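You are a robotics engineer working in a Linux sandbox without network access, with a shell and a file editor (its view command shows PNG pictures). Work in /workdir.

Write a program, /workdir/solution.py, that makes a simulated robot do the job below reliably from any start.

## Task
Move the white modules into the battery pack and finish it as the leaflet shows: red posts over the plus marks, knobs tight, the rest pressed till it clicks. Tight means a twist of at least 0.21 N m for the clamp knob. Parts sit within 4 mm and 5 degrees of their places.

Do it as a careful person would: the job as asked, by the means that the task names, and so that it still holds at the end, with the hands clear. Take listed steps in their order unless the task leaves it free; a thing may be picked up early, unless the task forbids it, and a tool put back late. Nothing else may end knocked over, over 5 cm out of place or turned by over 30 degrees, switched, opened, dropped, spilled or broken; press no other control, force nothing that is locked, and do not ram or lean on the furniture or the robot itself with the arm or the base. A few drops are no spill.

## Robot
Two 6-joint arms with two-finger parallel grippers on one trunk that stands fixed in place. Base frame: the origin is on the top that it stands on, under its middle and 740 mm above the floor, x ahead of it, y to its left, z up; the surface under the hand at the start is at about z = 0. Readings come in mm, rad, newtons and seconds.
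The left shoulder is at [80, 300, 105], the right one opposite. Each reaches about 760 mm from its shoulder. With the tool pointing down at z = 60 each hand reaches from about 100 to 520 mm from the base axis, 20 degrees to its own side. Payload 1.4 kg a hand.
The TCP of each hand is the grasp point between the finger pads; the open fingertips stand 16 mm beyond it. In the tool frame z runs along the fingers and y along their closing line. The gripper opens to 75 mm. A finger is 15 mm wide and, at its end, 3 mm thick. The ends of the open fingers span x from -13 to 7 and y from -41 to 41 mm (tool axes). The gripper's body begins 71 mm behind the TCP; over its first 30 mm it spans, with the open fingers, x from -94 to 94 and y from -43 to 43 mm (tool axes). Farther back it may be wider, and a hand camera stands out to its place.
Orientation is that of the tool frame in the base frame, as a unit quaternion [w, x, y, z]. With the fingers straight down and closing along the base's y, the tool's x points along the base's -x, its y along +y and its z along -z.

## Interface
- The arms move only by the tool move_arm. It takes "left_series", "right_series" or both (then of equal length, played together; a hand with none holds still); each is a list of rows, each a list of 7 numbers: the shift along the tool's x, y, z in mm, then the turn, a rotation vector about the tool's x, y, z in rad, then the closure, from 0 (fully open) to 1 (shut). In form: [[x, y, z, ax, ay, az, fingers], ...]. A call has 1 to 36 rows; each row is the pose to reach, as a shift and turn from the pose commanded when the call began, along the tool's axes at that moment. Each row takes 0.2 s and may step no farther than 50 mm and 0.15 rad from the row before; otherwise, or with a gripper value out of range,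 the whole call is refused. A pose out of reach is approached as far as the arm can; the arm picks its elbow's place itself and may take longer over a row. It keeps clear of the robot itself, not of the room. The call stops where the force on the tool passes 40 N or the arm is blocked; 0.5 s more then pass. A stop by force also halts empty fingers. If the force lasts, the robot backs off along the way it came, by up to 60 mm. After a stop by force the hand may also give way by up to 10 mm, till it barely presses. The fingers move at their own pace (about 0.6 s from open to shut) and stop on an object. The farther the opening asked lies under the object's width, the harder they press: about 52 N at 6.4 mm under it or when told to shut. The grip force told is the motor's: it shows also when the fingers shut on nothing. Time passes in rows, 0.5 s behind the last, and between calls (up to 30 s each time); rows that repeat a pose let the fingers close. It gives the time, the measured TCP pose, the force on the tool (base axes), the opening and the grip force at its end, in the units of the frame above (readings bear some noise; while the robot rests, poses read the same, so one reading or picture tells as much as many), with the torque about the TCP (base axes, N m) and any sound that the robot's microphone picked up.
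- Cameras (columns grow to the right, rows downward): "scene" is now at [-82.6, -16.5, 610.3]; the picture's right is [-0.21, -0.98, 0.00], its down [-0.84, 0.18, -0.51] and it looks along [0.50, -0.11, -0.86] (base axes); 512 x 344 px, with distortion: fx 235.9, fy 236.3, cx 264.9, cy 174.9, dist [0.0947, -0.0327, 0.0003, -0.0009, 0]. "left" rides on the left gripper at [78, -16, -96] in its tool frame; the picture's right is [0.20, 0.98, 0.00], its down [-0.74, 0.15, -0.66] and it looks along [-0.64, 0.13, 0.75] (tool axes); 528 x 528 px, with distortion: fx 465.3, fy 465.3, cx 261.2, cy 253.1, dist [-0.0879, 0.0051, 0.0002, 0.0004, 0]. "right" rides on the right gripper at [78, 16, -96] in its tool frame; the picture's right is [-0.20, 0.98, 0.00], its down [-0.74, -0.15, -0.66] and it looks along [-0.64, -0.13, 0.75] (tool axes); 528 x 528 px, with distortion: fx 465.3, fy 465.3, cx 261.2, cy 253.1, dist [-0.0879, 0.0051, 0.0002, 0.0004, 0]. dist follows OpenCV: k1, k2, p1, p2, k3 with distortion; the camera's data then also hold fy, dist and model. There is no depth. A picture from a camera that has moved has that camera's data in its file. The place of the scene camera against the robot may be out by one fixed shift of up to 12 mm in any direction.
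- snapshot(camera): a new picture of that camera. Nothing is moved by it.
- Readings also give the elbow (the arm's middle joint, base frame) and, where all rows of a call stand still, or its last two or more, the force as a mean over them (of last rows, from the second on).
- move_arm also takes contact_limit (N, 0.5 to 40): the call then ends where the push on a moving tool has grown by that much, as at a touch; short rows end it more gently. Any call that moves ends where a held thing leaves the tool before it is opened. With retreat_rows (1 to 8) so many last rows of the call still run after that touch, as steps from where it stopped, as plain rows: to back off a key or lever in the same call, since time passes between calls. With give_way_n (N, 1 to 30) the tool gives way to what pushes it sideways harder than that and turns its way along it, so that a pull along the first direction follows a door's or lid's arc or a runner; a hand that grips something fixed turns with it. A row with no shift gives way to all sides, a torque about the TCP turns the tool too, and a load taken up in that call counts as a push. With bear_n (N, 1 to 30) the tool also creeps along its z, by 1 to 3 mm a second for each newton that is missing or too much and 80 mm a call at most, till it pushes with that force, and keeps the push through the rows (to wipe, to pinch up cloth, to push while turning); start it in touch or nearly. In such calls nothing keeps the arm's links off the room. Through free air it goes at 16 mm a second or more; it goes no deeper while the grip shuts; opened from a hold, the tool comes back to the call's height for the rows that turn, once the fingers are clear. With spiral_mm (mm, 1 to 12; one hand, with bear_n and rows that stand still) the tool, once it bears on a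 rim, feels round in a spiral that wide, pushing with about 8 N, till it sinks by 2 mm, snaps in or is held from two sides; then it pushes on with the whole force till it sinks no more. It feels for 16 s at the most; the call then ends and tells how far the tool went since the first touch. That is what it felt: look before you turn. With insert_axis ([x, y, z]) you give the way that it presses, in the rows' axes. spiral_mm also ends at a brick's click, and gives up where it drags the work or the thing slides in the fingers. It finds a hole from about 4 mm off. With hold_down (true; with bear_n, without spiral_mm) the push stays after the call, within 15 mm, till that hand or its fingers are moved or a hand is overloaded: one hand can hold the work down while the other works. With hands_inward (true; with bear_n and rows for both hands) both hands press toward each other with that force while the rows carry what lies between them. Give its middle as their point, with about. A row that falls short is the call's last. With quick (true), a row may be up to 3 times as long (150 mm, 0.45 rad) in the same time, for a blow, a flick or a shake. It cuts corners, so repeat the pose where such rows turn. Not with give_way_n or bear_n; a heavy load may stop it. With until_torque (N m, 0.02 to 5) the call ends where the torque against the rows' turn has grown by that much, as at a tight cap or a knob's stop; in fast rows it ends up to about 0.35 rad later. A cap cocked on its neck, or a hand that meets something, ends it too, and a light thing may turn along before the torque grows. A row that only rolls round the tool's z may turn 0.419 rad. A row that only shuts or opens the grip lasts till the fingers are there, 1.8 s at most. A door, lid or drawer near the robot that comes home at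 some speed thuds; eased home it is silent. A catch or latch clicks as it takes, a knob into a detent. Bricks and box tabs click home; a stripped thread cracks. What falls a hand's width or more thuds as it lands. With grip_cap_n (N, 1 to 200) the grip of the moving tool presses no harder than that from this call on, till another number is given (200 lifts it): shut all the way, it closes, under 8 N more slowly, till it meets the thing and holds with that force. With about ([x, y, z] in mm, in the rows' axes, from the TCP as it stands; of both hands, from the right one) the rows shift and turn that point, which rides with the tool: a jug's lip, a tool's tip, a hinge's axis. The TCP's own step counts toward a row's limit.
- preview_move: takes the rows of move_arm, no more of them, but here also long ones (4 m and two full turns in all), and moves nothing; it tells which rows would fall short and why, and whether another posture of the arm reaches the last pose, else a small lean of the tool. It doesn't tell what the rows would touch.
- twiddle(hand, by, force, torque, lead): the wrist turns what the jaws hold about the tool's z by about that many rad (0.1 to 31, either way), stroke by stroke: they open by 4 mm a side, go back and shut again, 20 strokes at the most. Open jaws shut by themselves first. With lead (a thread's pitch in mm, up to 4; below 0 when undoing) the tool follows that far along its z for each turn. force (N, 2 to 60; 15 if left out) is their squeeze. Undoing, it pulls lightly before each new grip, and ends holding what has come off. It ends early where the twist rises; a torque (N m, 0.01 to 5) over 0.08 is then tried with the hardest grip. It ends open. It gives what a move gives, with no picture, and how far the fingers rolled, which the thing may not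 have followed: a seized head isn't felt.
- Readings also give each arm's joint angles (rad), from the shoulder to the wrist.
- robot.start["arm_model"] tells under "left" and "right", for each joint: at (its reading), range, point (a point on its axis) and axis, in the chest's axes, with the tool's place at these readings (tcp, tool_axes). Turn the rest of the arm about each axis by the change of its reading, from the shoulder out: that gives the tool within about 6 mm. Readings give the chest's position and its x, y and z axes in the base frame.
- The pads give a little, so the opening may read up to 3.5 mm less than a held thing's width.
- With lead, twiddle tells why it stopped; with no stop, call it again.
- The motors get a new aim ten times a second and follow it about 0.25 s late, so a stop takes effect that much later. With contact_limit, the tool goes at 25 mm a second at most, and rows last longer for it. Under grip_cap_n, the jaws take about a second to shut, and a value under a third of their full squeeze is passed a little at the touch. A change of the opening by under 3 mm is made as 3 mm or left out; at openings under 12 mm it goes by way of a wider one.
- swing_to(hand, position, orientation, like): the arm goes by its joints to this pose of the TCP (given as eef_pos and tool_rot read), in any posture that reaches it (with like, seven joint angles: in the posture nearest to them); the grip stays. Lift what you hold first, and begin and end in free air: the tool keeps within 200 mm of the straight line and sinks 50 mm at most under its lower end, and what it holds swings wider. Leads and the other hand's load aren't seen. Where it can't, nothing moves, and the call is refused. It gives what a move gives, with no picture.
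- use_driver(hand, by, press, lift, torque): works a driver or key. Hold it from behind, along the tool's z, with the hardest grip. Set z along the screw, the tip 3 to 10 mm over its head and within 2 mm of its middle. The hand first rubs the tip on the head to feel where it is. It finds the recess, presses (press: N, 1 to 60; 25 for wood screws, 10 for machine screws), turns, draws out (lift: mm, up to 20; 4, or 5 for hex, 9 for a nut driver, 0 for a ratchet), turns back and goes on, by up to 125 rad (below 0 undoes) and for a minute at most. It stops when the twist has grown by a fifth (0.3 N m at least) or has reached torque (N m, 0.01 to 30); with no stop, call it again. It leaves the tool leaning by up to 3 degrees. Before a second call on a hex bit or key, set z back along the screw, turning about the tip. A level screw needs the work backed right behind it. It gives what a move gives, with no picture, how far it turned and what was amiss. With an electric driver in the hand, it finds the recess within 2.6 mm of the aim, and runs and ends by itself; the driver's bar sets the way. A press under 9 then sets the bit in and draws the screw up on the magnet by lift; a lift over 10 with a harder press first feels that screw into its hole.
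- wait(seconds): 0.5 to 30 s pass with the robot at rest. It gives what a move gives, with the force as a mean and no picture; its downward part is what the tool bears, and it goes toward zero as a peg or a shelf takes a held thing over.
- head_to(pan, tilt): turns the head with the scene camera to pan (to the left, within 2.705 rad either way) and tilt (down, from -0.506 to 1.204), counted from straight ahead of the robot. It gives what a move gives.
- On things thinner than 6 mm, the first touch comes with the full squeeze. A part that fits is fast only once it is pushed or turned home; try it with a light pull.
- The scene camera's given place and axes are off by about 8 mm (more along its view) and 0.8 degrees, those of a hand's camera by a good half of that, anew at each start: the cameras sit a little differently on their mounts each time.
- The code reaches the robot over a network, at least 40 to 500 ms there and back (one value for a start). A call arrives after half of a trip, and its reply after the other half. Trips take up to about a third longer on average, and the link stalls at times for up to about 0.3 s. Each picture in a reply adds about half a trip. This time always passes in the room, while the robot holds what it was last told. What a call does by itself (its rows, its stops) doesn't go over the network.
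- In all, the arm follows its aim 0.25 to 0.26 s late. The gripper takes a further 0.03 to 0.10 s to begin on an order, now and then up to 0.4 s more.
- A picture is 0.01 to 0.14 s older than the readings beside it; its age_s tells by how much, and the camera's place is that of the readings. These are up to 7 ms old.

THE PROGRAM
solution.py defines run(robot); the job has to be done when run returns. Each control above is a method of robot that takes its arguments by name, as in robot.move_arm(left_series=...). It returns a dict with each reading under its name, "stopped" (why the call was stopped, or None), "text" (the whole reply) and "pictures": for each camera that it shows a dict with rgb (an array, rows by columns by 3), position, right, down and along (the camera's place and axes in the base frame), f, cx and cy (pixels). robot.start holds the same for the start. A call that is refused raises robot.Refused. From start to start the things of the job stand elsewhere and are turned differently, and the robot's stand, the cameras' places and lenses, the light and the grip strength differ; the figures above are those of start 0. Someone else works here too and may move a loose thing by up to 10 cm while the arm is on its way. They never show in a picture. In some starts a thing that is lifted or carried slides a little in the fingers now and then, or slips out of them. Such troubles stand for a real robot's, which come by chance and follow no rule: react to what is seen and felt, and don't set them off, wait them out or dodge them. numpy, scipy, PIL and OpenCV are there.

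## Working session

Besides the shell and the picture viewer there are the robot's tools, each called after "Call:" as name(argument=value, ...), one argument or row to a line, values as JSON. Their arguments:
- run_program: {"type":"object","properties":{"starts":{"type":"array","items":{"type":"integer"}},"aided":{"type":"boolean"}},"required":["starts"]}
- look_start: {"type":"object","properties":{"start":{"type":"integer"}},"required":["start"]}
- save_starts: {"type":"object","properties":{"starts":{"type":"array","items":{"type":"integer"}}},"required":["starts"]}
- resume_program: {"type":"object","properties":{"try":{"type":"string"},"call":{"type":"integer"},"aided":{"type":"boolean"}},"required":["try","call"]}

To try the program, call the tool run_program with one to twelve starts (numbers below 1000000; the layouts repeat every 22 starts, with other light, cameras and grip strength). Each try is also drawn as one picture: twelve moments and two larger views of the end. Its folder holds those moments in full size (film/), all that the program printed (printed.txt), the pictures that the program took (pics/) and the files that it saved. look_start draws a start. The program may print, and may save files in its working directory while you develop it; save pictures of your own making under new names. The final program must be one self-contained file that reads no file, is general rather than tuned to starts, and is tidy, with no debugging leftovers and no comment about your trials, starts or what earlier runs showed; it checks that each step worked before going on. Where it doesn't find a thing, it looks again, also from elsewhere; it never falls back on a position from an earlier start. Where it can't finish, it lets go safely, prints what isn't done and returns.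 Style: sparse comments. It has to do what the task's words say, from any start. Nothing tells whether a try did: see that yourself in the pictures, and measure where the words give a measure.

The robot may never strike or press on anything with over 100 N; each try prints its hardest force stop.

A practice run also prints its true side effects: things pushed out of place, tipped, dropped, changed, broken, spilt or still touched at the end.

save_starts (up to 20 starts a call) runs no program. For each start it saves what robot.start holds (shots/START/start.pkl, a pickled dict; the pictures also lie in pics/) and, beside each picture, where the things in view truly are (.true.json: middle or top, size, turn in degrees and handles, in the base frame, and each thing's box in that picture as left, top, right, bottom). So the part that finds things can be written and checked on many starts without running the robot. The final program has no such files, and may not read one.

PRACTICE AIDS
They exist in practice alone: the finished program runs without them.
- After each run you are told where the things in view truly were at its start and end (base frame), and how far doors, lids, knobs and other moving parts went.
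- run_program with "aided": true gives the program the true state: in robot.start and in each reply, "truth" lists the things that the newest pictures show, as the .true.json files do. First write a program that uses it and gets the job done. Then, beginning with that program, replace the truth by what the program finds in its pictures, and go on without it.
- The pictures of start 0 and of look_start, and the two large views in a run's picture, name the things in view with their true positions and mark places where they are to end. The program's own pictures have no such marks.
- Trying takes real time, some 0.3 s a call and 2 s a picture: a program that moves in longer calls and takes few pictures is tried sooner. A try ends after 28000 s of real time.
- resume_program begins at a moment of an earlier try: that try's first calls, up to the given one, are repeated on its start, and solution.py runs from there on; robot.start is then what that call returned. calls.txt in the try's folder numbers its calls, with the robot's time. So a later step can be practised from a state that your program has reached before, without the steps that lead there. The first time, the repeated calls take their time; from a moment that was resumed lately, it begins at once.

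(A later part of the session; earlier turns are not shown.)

```bash
cd /workdir; cat src/f_find.py src/g_arm.py
```

```text
# Finding things in a picture by their colours.

def rests_period(kind, rest):
    return kind.period if abs(rest[2, 2]) > 0.9 else 2 * math.pi


class Finder:
    def __init__(self, world, ground, eye, view):
        self.ground, self.eye, self.view = ground, eye, view
        self.lifts = {FRAME: (14, 0) if world.all(REST) else (14,), SPACER: (6, 0)}
        self.cell = 1 if eye == "scene" else 3
        columns, rows = np.meshgrid(np.arange(0, view.w, self.cell), np.arange(0, view.h, self.cell))
        self.uv = np.stack([columns, rows], -1).astype(np.float32)
        self.rays = view.rays(self.uv).reshape(-1, 3)
        self.camera = world.camera(eye)[0]
        self.near = np.zeros(columns.shape, np.float32)
        self.known = np.full(columns.shape, -1)
        self.cover(world.scene(eye))

    def cover(self, scene):
        near, colour, which = (v.reshape(self.near.shape) for v in cast(self.rays, self.camera, scene))
        hit = (which >= 0) & (near > self.near)
        self.near[hit], self.known[hit] = near[hit], colour[hit]

    def seeds(self, kind, most):
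        """Middles of the patches of a kind's colour that nothing known accounts for."""
        view, level = self.view, apply(kind.rests[0], kind.anchor)[2]
        ground = view.on_level(self.camera, self.uv, level)
        depth = (ground - self.camera[:3, 3]) @ self.camera[:3, 2]
        usable = self.ground.holds(ground) & (depth < (1200 if self.eye == "scene" else 620))
        taken = cv2.dilate((self.known >= 0).astype(np.uint8), np.ones((3, 3), np.uint8)) > 0
        like = (view.like(kind.colour) * view.valid)[::self.cell, ::self.cell] * usable * ~taken
        patch = min(kind.shape.radius * 0.35, 40) if kind not in (CHASSIS, MODULE) else 12
        size = patch * view.f[0] / np.median(depth[usable]) / self.cell if usable.any() else 1
        around = cv2.GaussianBlur(view.like(kind.colour)[::self.cell, ::self.cell].copy(), (0, 0), 3 * max(size, 1))
        like = cv2.GaussianBlur(like, (0, 0), max(size, 1)) - around * (kind.shape.radius < 60)
        reach = 2 * int(max(size, 1.5)) + 1
        rows, columns = np.nonzero((like >= cv2.dilate(like, np.ones((reach, reach), np.uint8))) & (like > 0.1))
        order = np.argsort(-like[rows, columns])[:most]
        return ground[rows[order], columns[order]]

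    def match(self, kind, poses, slide):
        """The best of these poses, each shifted in the picture by up to slide (mm): its score and the pose."""
        view, camera, shape = self.view, self.camera, kind.shape
        into = inv(camera)
        middle = apply(into @ poses[0], shape.middle)
        corners = np.vstack([apply(into @ T, shape.hull) for T in poses])
        if corners[:, 2].min() < 40:
            return -1.0, poses[0]
        uv = view.project(corners)
        step = max(shape.radius * view.f[0] / middle[2] / (30 if shape.radius > 100 else 17), 0.7)
        pad = int(slide * view.f[0] / middle[2] / step) + 1
        low, count = uv.min(0) - (3 + pad) * step, np.minimum(np.ptp(uv, axis=0) / step, 150).astype(int) + 7 + 2 * pad
        grid = low + step * np.stack(np.meshgrid(np.arange(count[0]), np.arange(count[1])), -1)
        hidden = lookup(self.near, grid / self.cell)
        shown = lookup(view.valid, grid) * (hidden < 1 / (middle[2] + 0.2 * shape.radius))
        table = lookup(view.like("table"), grid)
        inside = {c: shown * ((lookup(view.like(c), grid) if c != ANY else 0.7 - 0.7 * table) * 1.3 - 0.3 - 0.7 * table)
                  for c in np.unique(shape.colours)}
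        main = np.bincount(shape.colours, [np.prod(np.sort(np.ptp(s.corners, axis=0))[1:]) for s in shape.solids]).argmax()
        around = shown * (hidden == 0) * (table - (lookup(view.like(main), grid) if main != ANY else 0))
        inner = grid[pad:-pad, pad:-pad]
        rays, best = view.rays(inner).reshape(-1, 3), (-1.0, poses[0])
        for T in poses:
            M = inv(T) @ camera
            near, solid = (v.reshape(inner.shape[:2]) for v in shape.cast(M[:3, 3], rays @ M[:3, :3].T))
            body = near > 0
            ring = (cv2.dilate(body.astype(np.uint8), np.ones((5, 5), np.uint8)) > 0) & ~body
            total, weights = 0.0, 1e-6
            for evidence, mask in [(around, ring)] + [(inside[c], body & (shape.colours[solid] == c)) for c in inside]:
                if mask.any():
                    weight = math.sqrt(mask.sum())
                    total = total + cv2.matchTemplate(evidence.astype(np.float32), mask.astype(np.float32), cv2.TM_CCORR) / weight
                    weights += weight
            if body.any() and total.max() / weights > best[0]:
                shift = (np.array(np.unravel_index(total.argmax(), total.shape))[::-1] - pad) * step
                centre = apply(T, shape.middle)
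                there = view.on_level(camera, view.project(apply(into, centre)) + shift, centre[2])
                best = (float(total.max() / weights), shifted(T, there - centre))
        return best

    def guess(self, kind, seed, rest):
        period = rests_period(kind, rest)
        stride = min(0.3, 14 / kind.shape.radius)
        yaws = np.linspace(0, period, math.ceil(period / stride), endpoint=False)
        anchor = apply(rest, kind.anchor)
        poses = [flat(*seed[:2], yaw) @ pose((-anchor[0], -anchor[1], 0)) @ rest for yaw in yaws]
        score, T = self.match(kind, poses, 20 if kind in (CHASSIS, MODULE) else 0.7 * kind.shape.radius)
        if score > 0.1:
            centre = pose(apply(T, kind.shape.middle) * (1, 1, 0))
            turns = np.linspace(-1, 1, 7) * min(stride, period / 2) if period > 0.1 else [0]
            score, T = self.match(kind, [centre @ flat(0, 0, a) @ inv(centre) @ T for a in turns], 0.12 * kind.shape.radius)
        return score, T

    def leaflet(self):
        """The leaflet's pose by its lower edge: paper behind it, table before it and beside its ends."""
        def strip(x0, x1, y0, y1):
            return np.array([(x, y, 0) for x in np.linspace(x0, x1, 9) for y in (y0, y1)])

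        view, into = self.view, inv(self.camera)
        taken = cv2.dilate((self.known >= 0).astype(np.float32), np.ones((3, 3), np.uint8))
        paper, table = view.like("paper") * view.valid * (1 - taken), np.maximum(view.like("table") * view.valid, 0.7 * taken)
        parts = ((paper, strip(-200, 200, 5, 14)), (table, strip(-200, 200, -14, -7)), (table, strip(224, 250, -4, 12)),
                 (table, strip(-250, -224, -4, 12)), (paper, strip(170, 200, 5, 14)), (paper, strip(-200, -170, 5, 14)),
                 (1 - table, strip(-190, 190, 50, 110)))
        places = np.stack(np.meshgrid(np.arange(330, 740, 4), np.arange(-520, 521, 8), 0), -1).reshape(-1, 1, 3)
        best = (0.0, None)
        for yaw in np.arange(-0.5, 0.51, 0.04) - math.pi / 2:
            score, left = np.ones(len(places)), np.arange(len(places))
            for evidence, points in parts:
                uv = view.project(apply(into, places[left] + points @ rz(yaw).T))
                score[left] *= 0.15 + 0.85 * lookup(evidence, uv).mean(1)
                left = left[score[left] > max(best[0], 0.02)]
            if len(left):
                k = left[score[left].argmax()]
                best = (float(score[k]), flat(*places[k, 0, :2], yaw))
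        return best

    def guesses(self, kind, least):
        if kind is LEAFLET:
            found = [self.leaflet()] if self.eye == "scene" else []
        else:
            rests = [shifted(rest, (0, 0, lift)) for rest in kind.rests for lift in self.lifts.get(kind, (0,))]
            found = [self.guess(kind, seed, rest) for seed in self.seeds(kind, 6 + kind.count) for rest in rests]
        return [guess for guess in found if guess[0] > least]


class Ground:
    """Where the table has been seen, in cells of 10 mm."""

    def __init__(self):
        self.points = np.stack(np.meshgrid(np.arange(-150, 851, 10.0), np.arange(-950, 951, 10.0), 0.0), -1)[:, :, 0]
        self.table = np.zeros(self.points.shape[:2], bool)
        self.bare, self.outline = self.table.copy(), self.table.astype(np.uint8)

    def under(self, scene):
        mask = np.zeros(self.table.shape, np.uint8)
        for shape, T in scene:
            for solid in shape.solids if shape is TRUNK else [shape]:
                cells = (apply(T, solid.corners) - self.points[0, 0])[:, :2] / 10
                cv2.fillConvexPoly(mask, cv2.convexHull(np.round(cells).astype(np.int32)), 1)
        return mask

    def note(self, view, camera, scene):
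        Q = apply(inv(camera), self.points)
        bare = (Q[..., 2] > 50) & (Q[..., 2] < 1200) & (lookup(view.like("table") * view.valid, view.project(Q)) > 0.6)
        self.bare |= bare
        self.table |= bare | (cv2.dilate(self.under(scene), np.ones((3, 3), np.uint8)) > 0)
        cells = cv2.findNonZero(cv2.morphologyEx(self.table.astype(np.uint8), cv2.MORPH_OPEN, np.ones((5, 5), np.uint8)))
        if cells is not None:
            cv2.fillConvexPoly(self.outline, cv2.convexHull(cells), 1)

    def holds(self, P):
        return lookup(cv2.erode(self.outline, np.ones((3, 3), np.uint8)), (P - self.points[0, 0])[..., :2] / 10) > 0

    def near(self, point, reach):
        return np.exp(-np.sum((self.points - point)[..., :2] ** 2, axis=-1) / reach ** 2)

    def room(self, obstacles):
        free = cv2.morphologyEx(self.table.astype(np.uint8), cv2.MORPH_CLOSE, np.ones((2, 2), np.uint8)) & ~self.under(obstacles)
        return 10 * cv2.distanceTransform(free, cv2.DIST_L2, 5)

    def unexplained(self, scene):
        """For each cell, how much table about it has neither been seen bare nor lies by something known."""
        known = cv2.dilate(self.under(scene), np.ones((3, 3), np.uint8))
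        open_cells = cv2.erode(self.outline, np.ones((5, 5), np.uint8)) & ~known & ~self.bare
        return cv2.GaussianBlur(open_cells.astype(np.float32), (0, 0), 3)


FITS = 0.38
LARGE = (CHASSIS, FRAME, MODULE, FULL_RACK)
SEARCH_ORDER = ((CHASSIS,), (FRAME, MODULE, FULL_RACK), (LEAFLET,), (LINK, PLUG, MONITOR, KNOB), (STAND,), (SPACER, RED_CAP, BLACK_CAP))


class Eyes:
    def __init__(self, robot, world):
        self.robot, self.world, self.ground = robot, world, Ground()
        self.tables, self.leads = {eye: [] for eye in world.at}, []

    def view_of(self, eye, picture):
        colour, share = table_colour(picture["rgb"])
        if share > 0.12:
            self.tables[eye].append(colour)
        view = View(picture, np.median(self.tables[eye], axis=0) if self.tables[eye] else colour)
        self.world.aim(eye, view)
        return view

    def take(self, eye):
        return self.view_of(eye, self.robot.snapshot(camera=eye)["pictures"][eye])

    def lacks(self, kind):
        if kind in (FULL_RACK, SPACER) and bool(self.world.all(RACK)) != (kind is SPACER):
            return False
        return len(self.world.all(kind)) < kind.count

    def missing(self):
        return [kind for group in SEARCH_ORDER for kind in group if self.lacks(kind)]

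    def shown(self, eye, view, thing):
        """The share of a thing that should show in a picture, and how much of that shows bare table instead."""
        camera, T = self.world.camera(eye)[0], self.world.where(thing)
        Q = apply(inv(camera) @ T, thing.shape.hull)
        uv = view.project(Q)
        if Q[:, 2].max() < 30 or np.any(uv.max(0) < 0) or np.any(uv.min(0) > (view.w, view.h)):
            return 0.0, 0.0
        low, high = np.maximum(uv.min(0), -300), np.minimum(uv.max(0), 830)
        uv = np.stack(np.meshgrid(*np.linspace(low, high, 22).T), -1).reshape(-1, 2)
        uv = uv[cast(view.rays(uv), camera, [(thing.shape, T)])[2] == 0]
        if not len(uv):
            return 0.0, 0.0
        free = (cast(view.rays(uv), camera, self.world.scene(eye))[2] == self.world.things.index(thing)) * lookup(view.valid, uv)
        return float(free.mean()), float(free @ lookup(view.like("table"), uv) / (free.sum() + 1))

    def in_range(self, eye, things, farthest):
        camera, order = self.world.camera(eye)[0], []
        for thing in things:
            x, y, z = apply(inv(camera) @ self.world.where(thing), thing.shape.middle)
            if z < farthest + thing.shape.radius and max(abs(x), abs(y)) < (1.15 if eye == "scene" else 0.6) * z + 1.3 * thing.shape.radius:
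                order.append(thing)
        return sorted(order, key=lambda t: KINDS.index(t.kind))

    def track(self, eye, view, things, farthest=520):
        """Fits the things that are in range; gives those that fit."""
        return [t for t in self.in_range(eye, things, farthest) if (self.world.fit(eye, view, t, least=FITS) or 0) >= FITS]

    def look(self, eye, view=None):
        """Takes in a picture: known things are fitted, those that have gone are dropped, missing ones are sought."""
        view, world = view or self.take(eye), self.world
        farthest = 520 if eye in HANDS else 1100
        known = [t for t in world.things if t.kind is not LEAFLET and not t.hand]
        fitted = self.track(eye, view, known, farthest)
        for thing in self.in_range(eye, known, farthest):
            if thing not in fitted and thing.loose:
                share, bare = self.shown(eye, view, thing)
                if share > 0.5 and bare > 0.55:
                    world.remove(thing)
        self.ground.note(view, world.camera(eye)[0], [(t.shape, t.T) for t in world.things if not t.hand])
        return fitted + self.discover(eye, view)

    def discover(self, eye, view):
        finder, found = Finder(self.world, self.ground, eye, view) if self.missing() else None, []
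        for group in SEARCH_ORDER:
            guesses = [(*guess, kind) for kind in group if self.lacks(kind) for guess in finder.guesses(kind, 0.15)]
            for score, T, kind in sorted(guesses, key=lambda guess: -guess[0]):
                if self.lacks(kind) and (kind is LEAFLET or self.is_vacant(kind, T)):
                    plain = score > 0.25 if eye in HANDS or kind is LEAFLET else score > 0.42 and kind in LARGE
                    new = self.confirm(eye, view, kind, T) if plain else []
                    if new:
                        finder.cover([(thing.shape, thing.T) for thing in new])
                    elif kind is not LEAFLET:
                        self.leads.append((kind, T, score))
                    found += new
        return found

    def is_vacant(self, kind, T):
        others = [(t.shape, t.T) for t in self.world.things if not t.hand and t.kind is not LEAFLET] + [(TRUNK, np.eye(4))]
        centre = apply(T, kind.shape.middle)[None]
        return all(gap_between(kind.shape, T, shape, at, 1) > -4.5 and shape.distance(apply(inv(at), centre), 1) > 0
                   for shape, at in others)

    def confirm(self, eye, view, kind, T):
        """Adds a thing where its edges bear the guess out, with what belongs to it."""
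        world = self.world
        thing = world.add(kind, T, LYING if kind in (MONITOR, PLUG) else ON_TABLE)
        if kind is LEAFLET:
            return [thing]
        least, shows = 0.5 if eye in HANDS else 0.35, self.shown(eye, view, thing)[0] > (0.4 if kind in LARGE else 0.6)
        if not shows or (world.fit(eye, view, thing, spread(3, 3), least) or 0) < least:
            world.remove(thing)
            return []
        like, tight = world.place(thing), spread((1, 1, 0.1), (0.2, 0.2, 0.7))
        if kind is FULL_RACK:
            spacers = [world.add(SPACER, thing.T @ slot, tight, like) for slot in SLOTS]
            rack = world.add(RACK, thing.T, tight, world.place(thing))
            world.remove(thing)
            return spacers + [rack]
        if kind is FRAME and not world.all(REST):
            return [thing, world.add(REST, shifted(thing.T, (0, 0, -14)), 3 * tight, like)]
        return [thing]


# Driving an arm: its joints are soft and stick, so each is led by what it is expected to trail.

STIFFNESS = np.array([80.0, 80.0, 80.0, 10.0, 10.0, 10.0])
LEAD = np.array([0.0, 0.0, 0.0, 0.6, 0.6, 0.5])
AIM_NOISE = spread(0.55, 0.115)
FULL_GAP = 75.0


class Trouble(Exception):
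    pass


class Lag:
    """Learns how far each joint rests short of its command, by its load and the way it moved last."""

    def __init__(self):
        self.x = np.zeros((6, 6))
        self.x[:, 2] = np.array([0.45, 0.9, 1.1, 1.35, 1.05, 0.75]) * DEG
        self.x[1:3, 3] = 0.02 * DEG
        sd = np.column_stack([np.full(6, 0.25), 3 / STIFFNESS, [0.15, 0.35, 0.35, 0.35, 0.3, 0.25], 3 / STIFFNESS,
                              np.full(6, 0.1), np.full(6, 0.08)]) * DEG
        self.local = sd[:, 4:]
        self.P = np.array([np.diag(row ** 2) for row in sd])
        self.at = np.zeros(6)

    @staticmethod
    def terms(weight, way):
        return np.column_stack([np.ones(6), weight, way, way * np.abs(weight), np.ones(6), way])

    def expected(self, weight, way):
        return np.sum(self.x * self.terms(weight, way), axis=1)

    def learn(self, q, weight, way, lag, noise):
        keep, self.at = math.exp(-np.abs(q - self.at).max() / 0.6 - 0.02), q
        fade = np.array([1, 1, 1, 1, keep, keep])
        self.x *= fade
        self.P *= np.outer(fade, fade)
        self.P[:, [4, 5], [4, 5]] += self.local ** 2 * (1 - keep ** 2)
        for j in np.flatnonzero(way):
            h = self.terms(weight, way)[j]
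            gain, miss = self.P[j] @ h, lag[j] - h @ self.x[j]
            variance = h @ gain + noise[j]
            variance *= max(1.0, abs(miss) / (2 * math.sqrt(variance)))
            self.x[j] += gain * miss / variance
            self.P[j] -= np.outer(gain, gain) / variance


def eased(count):
    t = np.arange(1, count + 1) / count
    return t * t * (3 - 2 * t)


def ways_along(path):
    """The way in which each joint is to be led in each row of a path, and how far it goes after its last turn."""
    way, extreme, turn, ways = np.zeros(6), path[0], path[0], []
    for q in list(path[2:]) + [path[-1]]:
        moved = q - extreme
        turning = (np.abs(moved) > 0.06 * DEG) & (np.sign(moved) != way)
        way, turn = np.where(turning, np.sign(moved), way), np.where(turning, extreme, turn)
        extreme = np.where(moved * way > 0, q, extreme)
        ways.append(way)
    return np.array(ways), np.where(turn == path[0], np.inf, np.abs(extreme - turn))


class Arm:
    def __init__(self, robot, world, hand):
        self.robot, self.world, self.hand = robot, world, hand
        self.posture, self.lag = world.arms[hand], Lag()
        self.closure, self.push, self.push_at = 0.0, 0.0, np.zeros(3)
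        self.sounds, self.other, self.adrift = [], None, False
        self.read(robot.start)
        self.command = self.reading

    def read(self, reply):
        self.reading = pose(reply[self.hand + "_eef_pos"], from_quat(reply[self.hand + "_tool_rot"]))
        self.posture.q = ik(self.hand, self.reading)[0]
        self.posture.gap = float(reply[self.hand + "_finger_gap"])

    def call(self, name, **arguments):
        reply = getattr(self.robot, name)(**arguments)
        self.read(reply)
        self.other.read(reply)
        self.sounds += sounds_in(reply)
        return reply

    @property
    def tool(self):
        return self.world.tool(self.hand)

    def anchor(self):
        """Makes the commanded pose a known one, after a call that has left it unknown."""
        self.push, self.posture.push = 0.0, np.zeros(6)
        T = fk(self.hand, self.led(self.posture.q, np.zeros(6), 0.0)[0])
        self.command, self.adrift = T, False
        try:
            self.call("swing_to", hand=self.hand, position=T[:3, 3].tolist(), orientation=to_quat(T[:3, :3]),
                      like=joints_as_read(self.hand, self.posture.q))
        except self.robot.Refused:
            self.adrift = True

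    def led(self, q, way, push):
        """The command under which the joints rest at q, pushing down with that force."""
        frames = chain(self.hand, q)
        own, weight = own_weight(frames), self.posture.weight(frames)
        exerted = torque_of(frames, apply(frames[-1], self.push_at), np.array([0, 0, -push]))
        return q + self.lag.expected(weight, way) + (exerted + own - weight) / STIFFNESS, weight, exerted

    def send(self, commands):
        poses, q = [self.command], ik(self.hand, self.command)[0]
        for target in commands:
            target = np.clip(target, Q_LOW + (0.01, 0.01, 0.4, 0.01, 0.01, 0.01), Q_HIGH - 0.01)
            T = fk(self.hand, target)
            parts = int(max(np.linalg.norm(T[:3, 3] - poses[-1][:3, 3]) / 46, angle_between(T, poses[-1]) / 0.135)) + 1
            poses += [blend(poses[-1], T, k / parts) for k in range(1, parts + 1)]
        for first in range(1, len(poses), 36):
            steps = [inv(self.command) @ T for T in poses[first:first + 36]]
            rows = [[*D[:3, 3].tolist(), *rotvec(D[:3, :3]).tolist(), self.closure] for D in steps]
            reply = self.call("move_arm", **{self.hand + "_series": rows})
            self.command = poses[first:first + 36][-1]
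            short = any("out of reach" in key for key in reply)
            if reply["stopped"] or short:
                self.anchor()
            if reply["stopped"]:
                raise Trouble(f"the {self.hand} arm was stopped: {reply['stopped']}")

    def follow(self, path, push=0.0, touching=False):
        """Takes the joints through a path of readings, while the downward push goes over to that force."""
        count = max(len(path), math.ceil(abs(push - self.push) / 4))
        path = np.array([self.posture.q] + list(path) + [path[-1]] * (count - len(path) + 2))
        pushes = self.push + (push - self.push) * np.minimum(np.arange(1, len(path)) / count, 1)
        ways, run = ways_along(path)
        commands = [self.led(q, way, force)[0] + LEAD * step
                    for q, way, force, step in zip(path[1:], ways, pushes, np.diff(path, axis=0))]
        resting, weight, exerted = self.led(path[-1], np.zeros(6), push)
        touching = touching or push or self.push
        self.push, self.posture.push = push, exerted
        self.send(commands + ([] if push else [resting]))
        self.posture.way = np.where(ways[-1] != 0, ways[-1], self.posture.way)
        if not touching:
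            LAGS.append((self.hand, self.posture.held and (self.posture.held.kind.name, apply(self.posture.held.T, self.posture.held.shape.middle)), path[-1], self.posture.q, ways[-1], run, self.led(path[-1], ways[-1], 0)[0], len(path))) #dbg
            inverse = np.linalg.pinv(jacobian(chain(self.hand, path[-1])))
            lag = self.lag.expected(weight, ways[-1]) + path[-1] - self.posture.q
            self.lag.learn(path[-1], weight, ways[-1] * (run > 0.5 * DEG), lag, inverse ** 2 @ AIM_NOISE ** 2 + (0.05 * DEG) ** 2)

    def joints_for(self, T):
        return self.world.joints_for(self.hand, T, self.posture.way)

    def line(self, A, B, step=20.0):
        count = math.ceil(1.5 * max(np.linalg.norm(B[:3, 3] - A[:3, 3]) / step, angle_between(A, B) / 0.08))
        return [self.joints_for(blend(A, B, s)) for s in eased(max(count, 3))]

    def move(self, T, step=20.0, **how):
        self.follow(self.line(self.tool, T, step), **how)

    def miss(self, T, points):
        """How far points that ride with the tool are from their places at pose T; height counts for less."""
        return float(np.linalg.norm((apply(self.tool, points) - apply(T, points)) * (1, 1, 0.5), axis=1).max())

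    def settle(self, T, points, within, tries=5):
        for attempt in range(tries):
            if self.miss(T, points) < within * (1 + 0.15 * attempt):
                break
            self.move(T, 10)

    def grip(self, gap):
        self.closure = float(np.clip(1 - gap / FULL_GAP, 0, 1))
        reply = self.call("move_arm", **{self.hand + "_series": [[0.0] * 6 + [self.closure]]})
        if reply["stopped"]:
            self.anchor()


def sounds_in(reply):
    return [str(value) for key, value in reply.items() if "sound" in key or "heard" in key]
```

```bash
cd /workdir; cat src/h_plan.py src/i_cell.py
```

```text
# Planning: room for the arm, paths, and the grasps and stopovers that bring a part to its place.

ROOMY = 15.0
READY = np.array([0.0, -0.35, 1.55, 1.25, 0.0, 0.0])


class Stop:
    """A place for a part; mouth is the height over it at which the part meets the rim of what takes it."""

    def __init__(self, where, turn=0.0, mouth=0.0, base=None, final=False):
        self.where, self.turn, self.mouth, self.base, self.final = where, turn, mouth, base, final

    def pose(self, rise=0.0):
        return shifted(self.where() @ flat(0, 0, self.turn), (0, 0, rise))


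def turns_of(kind):
    return np.arange(0, 2 * math.pi - 0.01, kind.period if kind.period > 1 else math.pi / 6)


class Planner:
    def __init__(self, world, ground):
        self.world, self.ground = world, ground
        self.headroom = 100.0

    def offset(self, hand):
        return self.world.x[self.world.at[hand]][OFFSET]

    def margin(self, hand, T):
        return ik(hand, T, self.offset(hand))[1]

    def obstacles(self, hand=None, without=None):
        found = [(t.shape, t.T) for t in self.world.things if not t.hand and t is not without] + [(TRUNK, np.eye(4))]
        for other in HANDS if hand else ():
            if other != hand:
                arm = self.world.arms[other]
                frames = chain(other, arm.q + self.offset(other))
                found += [(LINKS[0], frames[0])] + list(zip(BERTHS, frames))[1:]
                found += [(arm.held.shape, self.world.where(arm.held))] if arm.held else []
        return found

    @staticmethod
    def room_for(shape, T, obstacles, most=ROOMY):
        return min([most] + [gap_between(shape, T, other, at, most) for other, at in obstacles])

    def room(self, hand, T, gap, obstacles, held=None, most=ROOMY, floor=0.0):
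        """The least distance of arm, hand and load from the table and the obstacles; the bulkier parts need more."""
        frames = chain(hand, ik(hand, T)[0])
        parts = [(fingers_shape(round(gap)), T, 0), (CASING, T, 2)] + ([(held.shape, T @ held.T, 0)] if held else [])
        least = most
        for shape, at, extra in parts:
            least = min(least, apply(at, shape.hull)[:, 2].min() - extra - floor,
                        self.room_for(shape, at, obstacles + [(LINKS[1], frames[1])], least + extra) - extra)
        for shape, at in list(zip(LINKS, frames))[2:]:
            least = min(least, apply(at, shape.hull)[:, 2].min() - 8, self.room_for(shape, at, obstacles, least + 8) - 8)
        return least

    def opening(self, hand, T, width, obstacles):
        """The gap to open to at a grasp, and the room that is then left on the fingers' tighter side."""
        best = (-np.inf, FULL_GAP)
        for gap in np.minimum(width + np.array([20, 14, 10, 7]), FULL_GAP):
            if (gap - width) / 2 > best[0]:
                best = max(best, (min(self.room(hand, T, gap, obstacles, most=8), (gap - width) / 2), float(gap)))
        return best[::-1]

    def clear_rise(self, thing, T):
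        obstacles = self.obstacles(without=thing)
        rises = (h for h in range(20, 120, 8) if self.room_for(thing.shape, shifted(T, (0, 0, h)), obstacles) > 7)
        return next(rises, 120)

    def raised(self, hand, q, height):
        """A posture with the tool at that height: straight up as far as that goes, then by the shoulder."""
        T = fk(hand, q)
        for z in np.arange(T[2, 3] + 10, height + 5, 10):
            higher, margin = ik(hand, shifted(T, (0, 0, z - T[2, 3])))
            if margin < 0.08:
                break
            q = higher
        while fk(hand, q)[2, 3] < height - 6 and q[1] > -1.2:
            q = q - (0, 0.02, 0, 0, 0, 0)
        return q

    def path(self, hand, goal):
        """Rows of joint readings from where the arm is to the readings goal, as low as there is room for."""
        arm, obstacles = self.world.arms[hand], self.obstacles(hand)

        def room_at(q):
            T = self.world.arm_pose(hand, q, arm.way)
            return self.room(hand, T, arm.gap, obstacles, arm.held, floor=self.headroom), T[:3, 3]

        ends = [room_at(q) for q in (arm.q, goal)]
        low = max(fk(hand, q)[2, 3] for q in (arm.q, goal))
        options = [[]] + [[self.raised(hand, q, low + h) for q in (arm.q, goal)] for h in (0, 25, 55, 90, 140, 200)]
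        tucked = [np.concatenate([q[:1], READY[1:5], q[5:]]) for q in (arm.q, goal)]
        options += [[up[0], *tucked, up[1]] for up in options[3:6:2]] + [tucked]
        best = (-np.inf, None)
        for between in options:
            rows, least = rows_through(hand, [arm.q, *between, goal]), np.inf
            for q in rows[:-1]:
                room, at = room_at(q)
                least = min(least, room - min([ROOMY - 1] + [r - 2 + 0.2 * np.linalg.norm(at - p) for r, p in ends]))
                if least < min(best[0], 0):
                    break
            if least >= 0:
                return rows
            best = max(best, (least, rows), key=lambda option: option[0])
        if best[0] < -8:
            raise Trouble(f"no free way for the {hand} arm")
        return best[1]

    def spots(self, thing, most=22):
        """Free places on the table, the roomiest first."""
        size = np.sort(thing.shape.high - thing.shape.low)[1] / 2
        room = self.ground.room(self.obstacles(without=thing))
        cells = self.ground.points
        usable = (room > size + 14) & (cells[..., 0] > 70) & (cells[..., 0] < 540) & (np.abs(cells[..., 1]) < 560)
        merit = np.where(usable, np.minimum(room - size, 70) - 0.12 * np.abs(cells[..., 1]), -np.inf)
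        found = []
        while len(found) < most and np.isfinite(merit.max()):
            found.append(cells[np.unravel_index(merit.argmax(), merit.shape)])
            merit[np.linalg.norm(cells - found[-1], axis=-1) < 55] = -np.inf
        return found

    def table_stops(self, thing):
        return [Stop(lambda T=flat(*spot[:2], yaw) @ rest: T) for spot in self.spots(thing) for rest in thing.kind.rests[:1]
                for yaw in np.arange(12) * math.pi / 6]

    def costs(self, grasps, poses, rises, margins):
        """For each pose of a part, hand and grasp: how awkward it is, by the arm's limits and the tool's lean."""
        tools = np.array(poses)[:, None] @ np.array([g.T for g in grasps])
        lean = np.arccos(np.clip(-tools[..., 2, 2], -1, 1))
        lowest = np.minimum((tools[..., 2, :3] @ CASING.hull.T).min(-1) - 3, (tools[..., 2, :3] @ fingers_shape(40).hull.T).min(-1))
        base = np.where((lean < 1.12) & (lowest + tools[..., 2, 3] > 0.5), 1.5 * lean ** 2 + [g.cost for g in grasps], np.inf)
        above = tools.copy()
        above[..., 2, 3] += np.array(rises)[:, None]
        costs = []
        for hand in HANDS:
            margin = np.minimum(self.margin(hand, tools), self.margin(hand, above) + 0.02)
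            costs.append(np.where(margin > margins, base + 30 * np.maximum(0.3 - margin, 0) ** 2, np.inf))
        return np.stack(costs, 1)

    def route(self, thing, goals, stopovers=(), shunned=()):
        """The cheapest way to one of the goals: its cost, and hand, grasp and stop of its first leg; None if there is none."""
        best = self.search(thing, goals, [], shunned)
        if best is None or best[0] > 4:
            best = self.search(thing, goals, list(stopovers) + self.table_stops(thing), shunned)
        return best

    def search(self, thing, goals, stopovers, shunned):
        grasps, margins = list(thing.kind.grasps), np.full(len(thing.kind.grasps), 0.085)
        if thing.hand:
            grasps, margins = grasps + [Grasp(inv(thing.T), thing.width)], np.append(margins, 0.035)
        stops = [None] + goals + stopovers
        poses = [self.world.where(thing)] + [stop.pose() for stop in stops[1:]]
        rises = [20] + [self.clear_rise(thing, goals[0].pose())] * len(goals) + [25 + stop.mouth for stop in stopovers]
        cost = self.costs(grasps, poses, rises, margins)
        if thing.kind is KNOB:
            cost[1:1 + len(goals)] += [25 * (1 + g.T[2, 2]) ** 0.5 for g in grasps]
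        for hand, grasp in shunned:
            cost[0, HANDS.index(hand), grasps.index(grasp)] += 2.5
        puts, picks = cost.reshape(len(stops), -1), cost.reshape(len(stops), -1).copy()
        if thing.hand:
            picks[:, len(grasps) - 1::len(grasps)] = picks[0] = np.inf
            picks[0, (HANDS.index(thing.hand) + 1) * len(grasps) - 1] = 0
        obstacles, checked = self.obstacles(without=thing), {(0, picks[0].argmin(), True)} if thing.hand else set()
        for _ in range(400):
            total, legs = cheapest(picks, puts, len(goals))
            if not np.isfinite(total):
                return None
            ends = [end for start, label, stop in legs for end in ((start, label, True), (stop, label, False))]
            if checked.issuperset(ends):
                break
            for node, label, picking in set(ends) - checked:
                checked.add((node, label, picking))
                hand, grasp = HANDS[label // len(grasps)], grasps[label % len(grasps)]
                room = self.opening(hand, poses[node] @ grasp.T, grasp.width, obstacles)[1]
                least = 0.8 if grasp in thing.kind.grasps else -0.5
                (picks if picking else puts)[node, label] += 0.15 * max(6 - room, 0) if room > least else np.inf
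                if node > len(goals) and not stops[node].base and self.room_for(thing.shape, poses[node], obstacles) < 12:
                    puts[node] = np.inf
        else:
            return None
        _, label, stop = legs[0]
        return total, HANDS[label // len(grasps)], grasps[label % len(grasps)], stops[stop]

    def view_pose(self, hand, target, distance, aside=0.0):
        """A free pose of the tool from which its camera sees a point, from about that far and that far round."""
        other = next(name for name in HANDS if name != hand)
        screens = [(CASING, self.world.tool(other))] + list(zip(LINKS, chain(other, self.world.arms[other].q)))
        arm, mount, obstacles = self.world.arms[hand], self.world.mount(hand), self.obstacles(hand)
        bearing = math.atan2(*(target - arm_foot(hand))[1::-1])
        eye, sight = mount[:3, 3], mount[:3, :3] @ unit((0, -0.2, 1))
        options = []
        for turn in np.arange(-1.8, 1.81, 0.3):
            for lean in np.arange(-0.6, 0.7, 0.15):
                for farther in (1, 1.2, 1.5, 0.85):
                    R = down(bearing + turn, lean)
                    options.append((abs(turn - aside) + 1.5 * abs(lean + 0.3) + 3 * abs(farther - 1),
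                                    pose(target - R @ (eye + sight * distance * farther), R)))
        margins = self.margin(hand, np.array([T for _, T in options]))
        for _, T in sorted((o for o, m in zip(options, margins) if m > 0.1), key=lambda o: o[0])[:120]:
            line = np.linspace(apply(T, eye), target, 20)
            if all(shape.distance(apply(inv(at), line), 15) > 12 for shape, at in screens) and \
                    self.room(hand, T, arm.gap, obstacles, arm.held, 30, self.headroom) > 25:
                return T
        return None


def cheapest(picks, puts, goals, stopover=3.0):
    """The cheapest chain of at most four legs from node 0 to one of the next nodes: its cost and (start, label, stop) of each."""
    labels = np.arange(picks.shape[1])
    to = puts[1:1 + goals].argmin(0) + 1
    values, steps = [puts[to, labels]], [(to, None)]
    for _ in range(3 * (len(picks) > 1 + goals)):
        onward = picks + values[-1]
        onward[:1 + goals] = np.inf
        through = puts + onward.min(1)[:, None] + stopover
        to = through.argmin(0)
        values.append(through[to, labels])
        steps.append((to, onward.argmin(1)))
    totals = picks[0] + np.array(values)
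    depth, label = np.unravel_index(totals.argmin(), totals.shape)
    legs, start = [], 0
    for to, following in steps[depth::-1]:
        legs.append((start, label, to[label]))
        start, label = to[label], None if following is None else following[to[label]]
    return float(totals.min()), legs


def rows_through(hand, postures):
    """Joint readings, row by row, along straight lines between postures, slowing down at each."""
    rows = []
    for a, b in zip(postures, postures[1:]):
        poses = [fk(hand, a + s * (b - a)) for s in np.linspace(0, 1, 6)]
        length = sum(max(np.linalg.norm(B[:3, 3] - A[:3, 3]) / 36, angle_between(A, B) / 0.11) for A, B in zip(poses, poses[1:]))
        count = math.ceil(length) + 3
        speed = np.minimum(np.minimum(np.arange(count) + 1, count - np.arange(count) - 0.5), 3)
        rows += [a + s * (b - a) for s in np.cumsum(speed) / speed.sum()] if length > 0.01 else []
    return rows or [postures[-1]]


# Both arms and the cameras together: getting about, and finding what is on the table.

PARKED = np.array([1.35, -0.05, 1.0, 1.3, 0.0, 0.0])


class Cell:
    def __init__(self, robot):
        self.robot, self.world = robot, World()
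        self.arms = {hand: Arm(robot, self.world, hand) for hand in HANDS}
        self.arms["left"].other, self.arms["right"].other = self.arms["right"], self.arms["left"]
        self.eyes = Eyes(robot, self.world)
        self.planner = Planner(self.world, self.eyes.ground)
        self.parked = set()

    def go(self, hand, q):
        self.planner.headroom = 90.0 if self.eyes.missing() else 25.0
        self.arms[hand].follow(self.planner.path(hand, q))
        if self.arms[hand].adrift:
            self.arms[hand].anchor()

    def park(self, hand):
        if hand not in self.parked:
            self.go(hand, PARKED * (SIDE[hand], 1, 1, 1, 1, 1))
            self.parked.add(hand)

    def take_up(self, hand):
        """Makes a hand the working one, with the other out of its way."""
        self.park(self.arms[hand].other.hand)
        self.parked.discard(hand)
        return self.arms[hand]

    def travel(self, hand, T):
        self.go(hand, self.take_up(hand).joints_for(T))

    def nearer_hand(self, point):
        return "left" if point[1] > 0 else "right"

    def look_at(self, point, distance=330.0, aside=0.0, hand=None):
        """Looks at a point with a hand's camera; gives the things that fit, or None where there is no such view."""
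        point = np.asarray(point, float)
        hand = hand or self.nearer_hand(point)
        self.take_up(hand)
        T = self.planner.view_pose(hand, point, distance, aside)
        if T is None:
            return None
        try:
            self.travel(hand, T)
        except Trouble:
            return None
        return self.eyes.look(hand)

    def scan(self, pans=(0.0, 0.6, -0.6), tilt=1.0):
        for hand in HANDS:
            self.park(hand)
        for pan in pans:
            self.robot.head_to(pan=pan, tilt=tilt)
            self.eyes.look("scene")

    def lift_clear(self):
        """Raises both hands from where they start, straight up."""
        for hand, arm in self.arms.items():
            arm.follow(rows_through(hand, [arm.posture.q, self.planner.raised(hand, arm.posture.q, 240)]))

    def calibrate(self, hand):
        chassis = self.world.all(CHASSIS)[0]
        middle = apply(chassis.T, (0, -24, 10))
        toward = unit((arm_foot(hand) - middle) * (1, 1, 0)) * max(np.linalg.norm(arm_foot(hand) - middle) - 520, 0)
        for distance, aside in ((400, 0), (300, 0.9), (300, -0.9)):
            self.look_at(middle + toward, distance, aside, hand)

    def search(self, kinds, near=None, looks=30):
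        """Follows up leads and looks over the table that nothing accounts for, till none of these kinds is missing."""
        eyes, ground = self.eyes, self.eyes.ground
        fresh = np.min([np.linalg.norm(ground.points - arm_foot(hand), axis=-1) for hand in HANDS], axis=0) < 760
        for count in range(looks):
            wanted = set(kinds) & set(eyes.missing())
            if not wanted:
                break
            eyes.leads = [(kind, T, score) for kind, T, score in eyes.leads if eyes.lacks(kind) and eyes.is_vacant(kind, T)]
            leads = [3 * score * ground.near(apply(T, kind.shape.middle), 25) for kind, T, score in eyes.leads if kind in wanted]
            worth = np.max([0.6 * ground.unexplained(self.planner.obstacles()) + 0.01 * ground.outline] + leads, axis=0)
            if near is not None:
                worth = worth + 0.8 * ground.near(near, 130) * ground.outline
            place = ground.points[np.unravel_index((worth * fresh).argmax(), worth.shape)]
            fresh = fresh * (1 - 0.75 * ground.near(place, 80))
            got = self.look_at(place, 330, (0, 0.8, -0.8)[count % 3]) #dbg
            dbg('search', [k.name for k in wanted], place, 'no view' if got is None else len(got)) #dbg

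    def survey(self):
        for hand in HANDS:
            self.world.fit(hand, self.eyes.view_of(hand, self.robot.start["pictures"][hand]), None)
        self.lift_clear()
        self.scan()
        if not self.world.all(CHASSIS):
            self.scan((0.3, -0.3), 0.85)
            self.search([CHASSIS])
        if not self.world.all(CHASSIS):
            raise Trouble("the chassis was not found")
        for hand in HANDS:
            self.calibrate(hand)
        self.search(KINDS)
```

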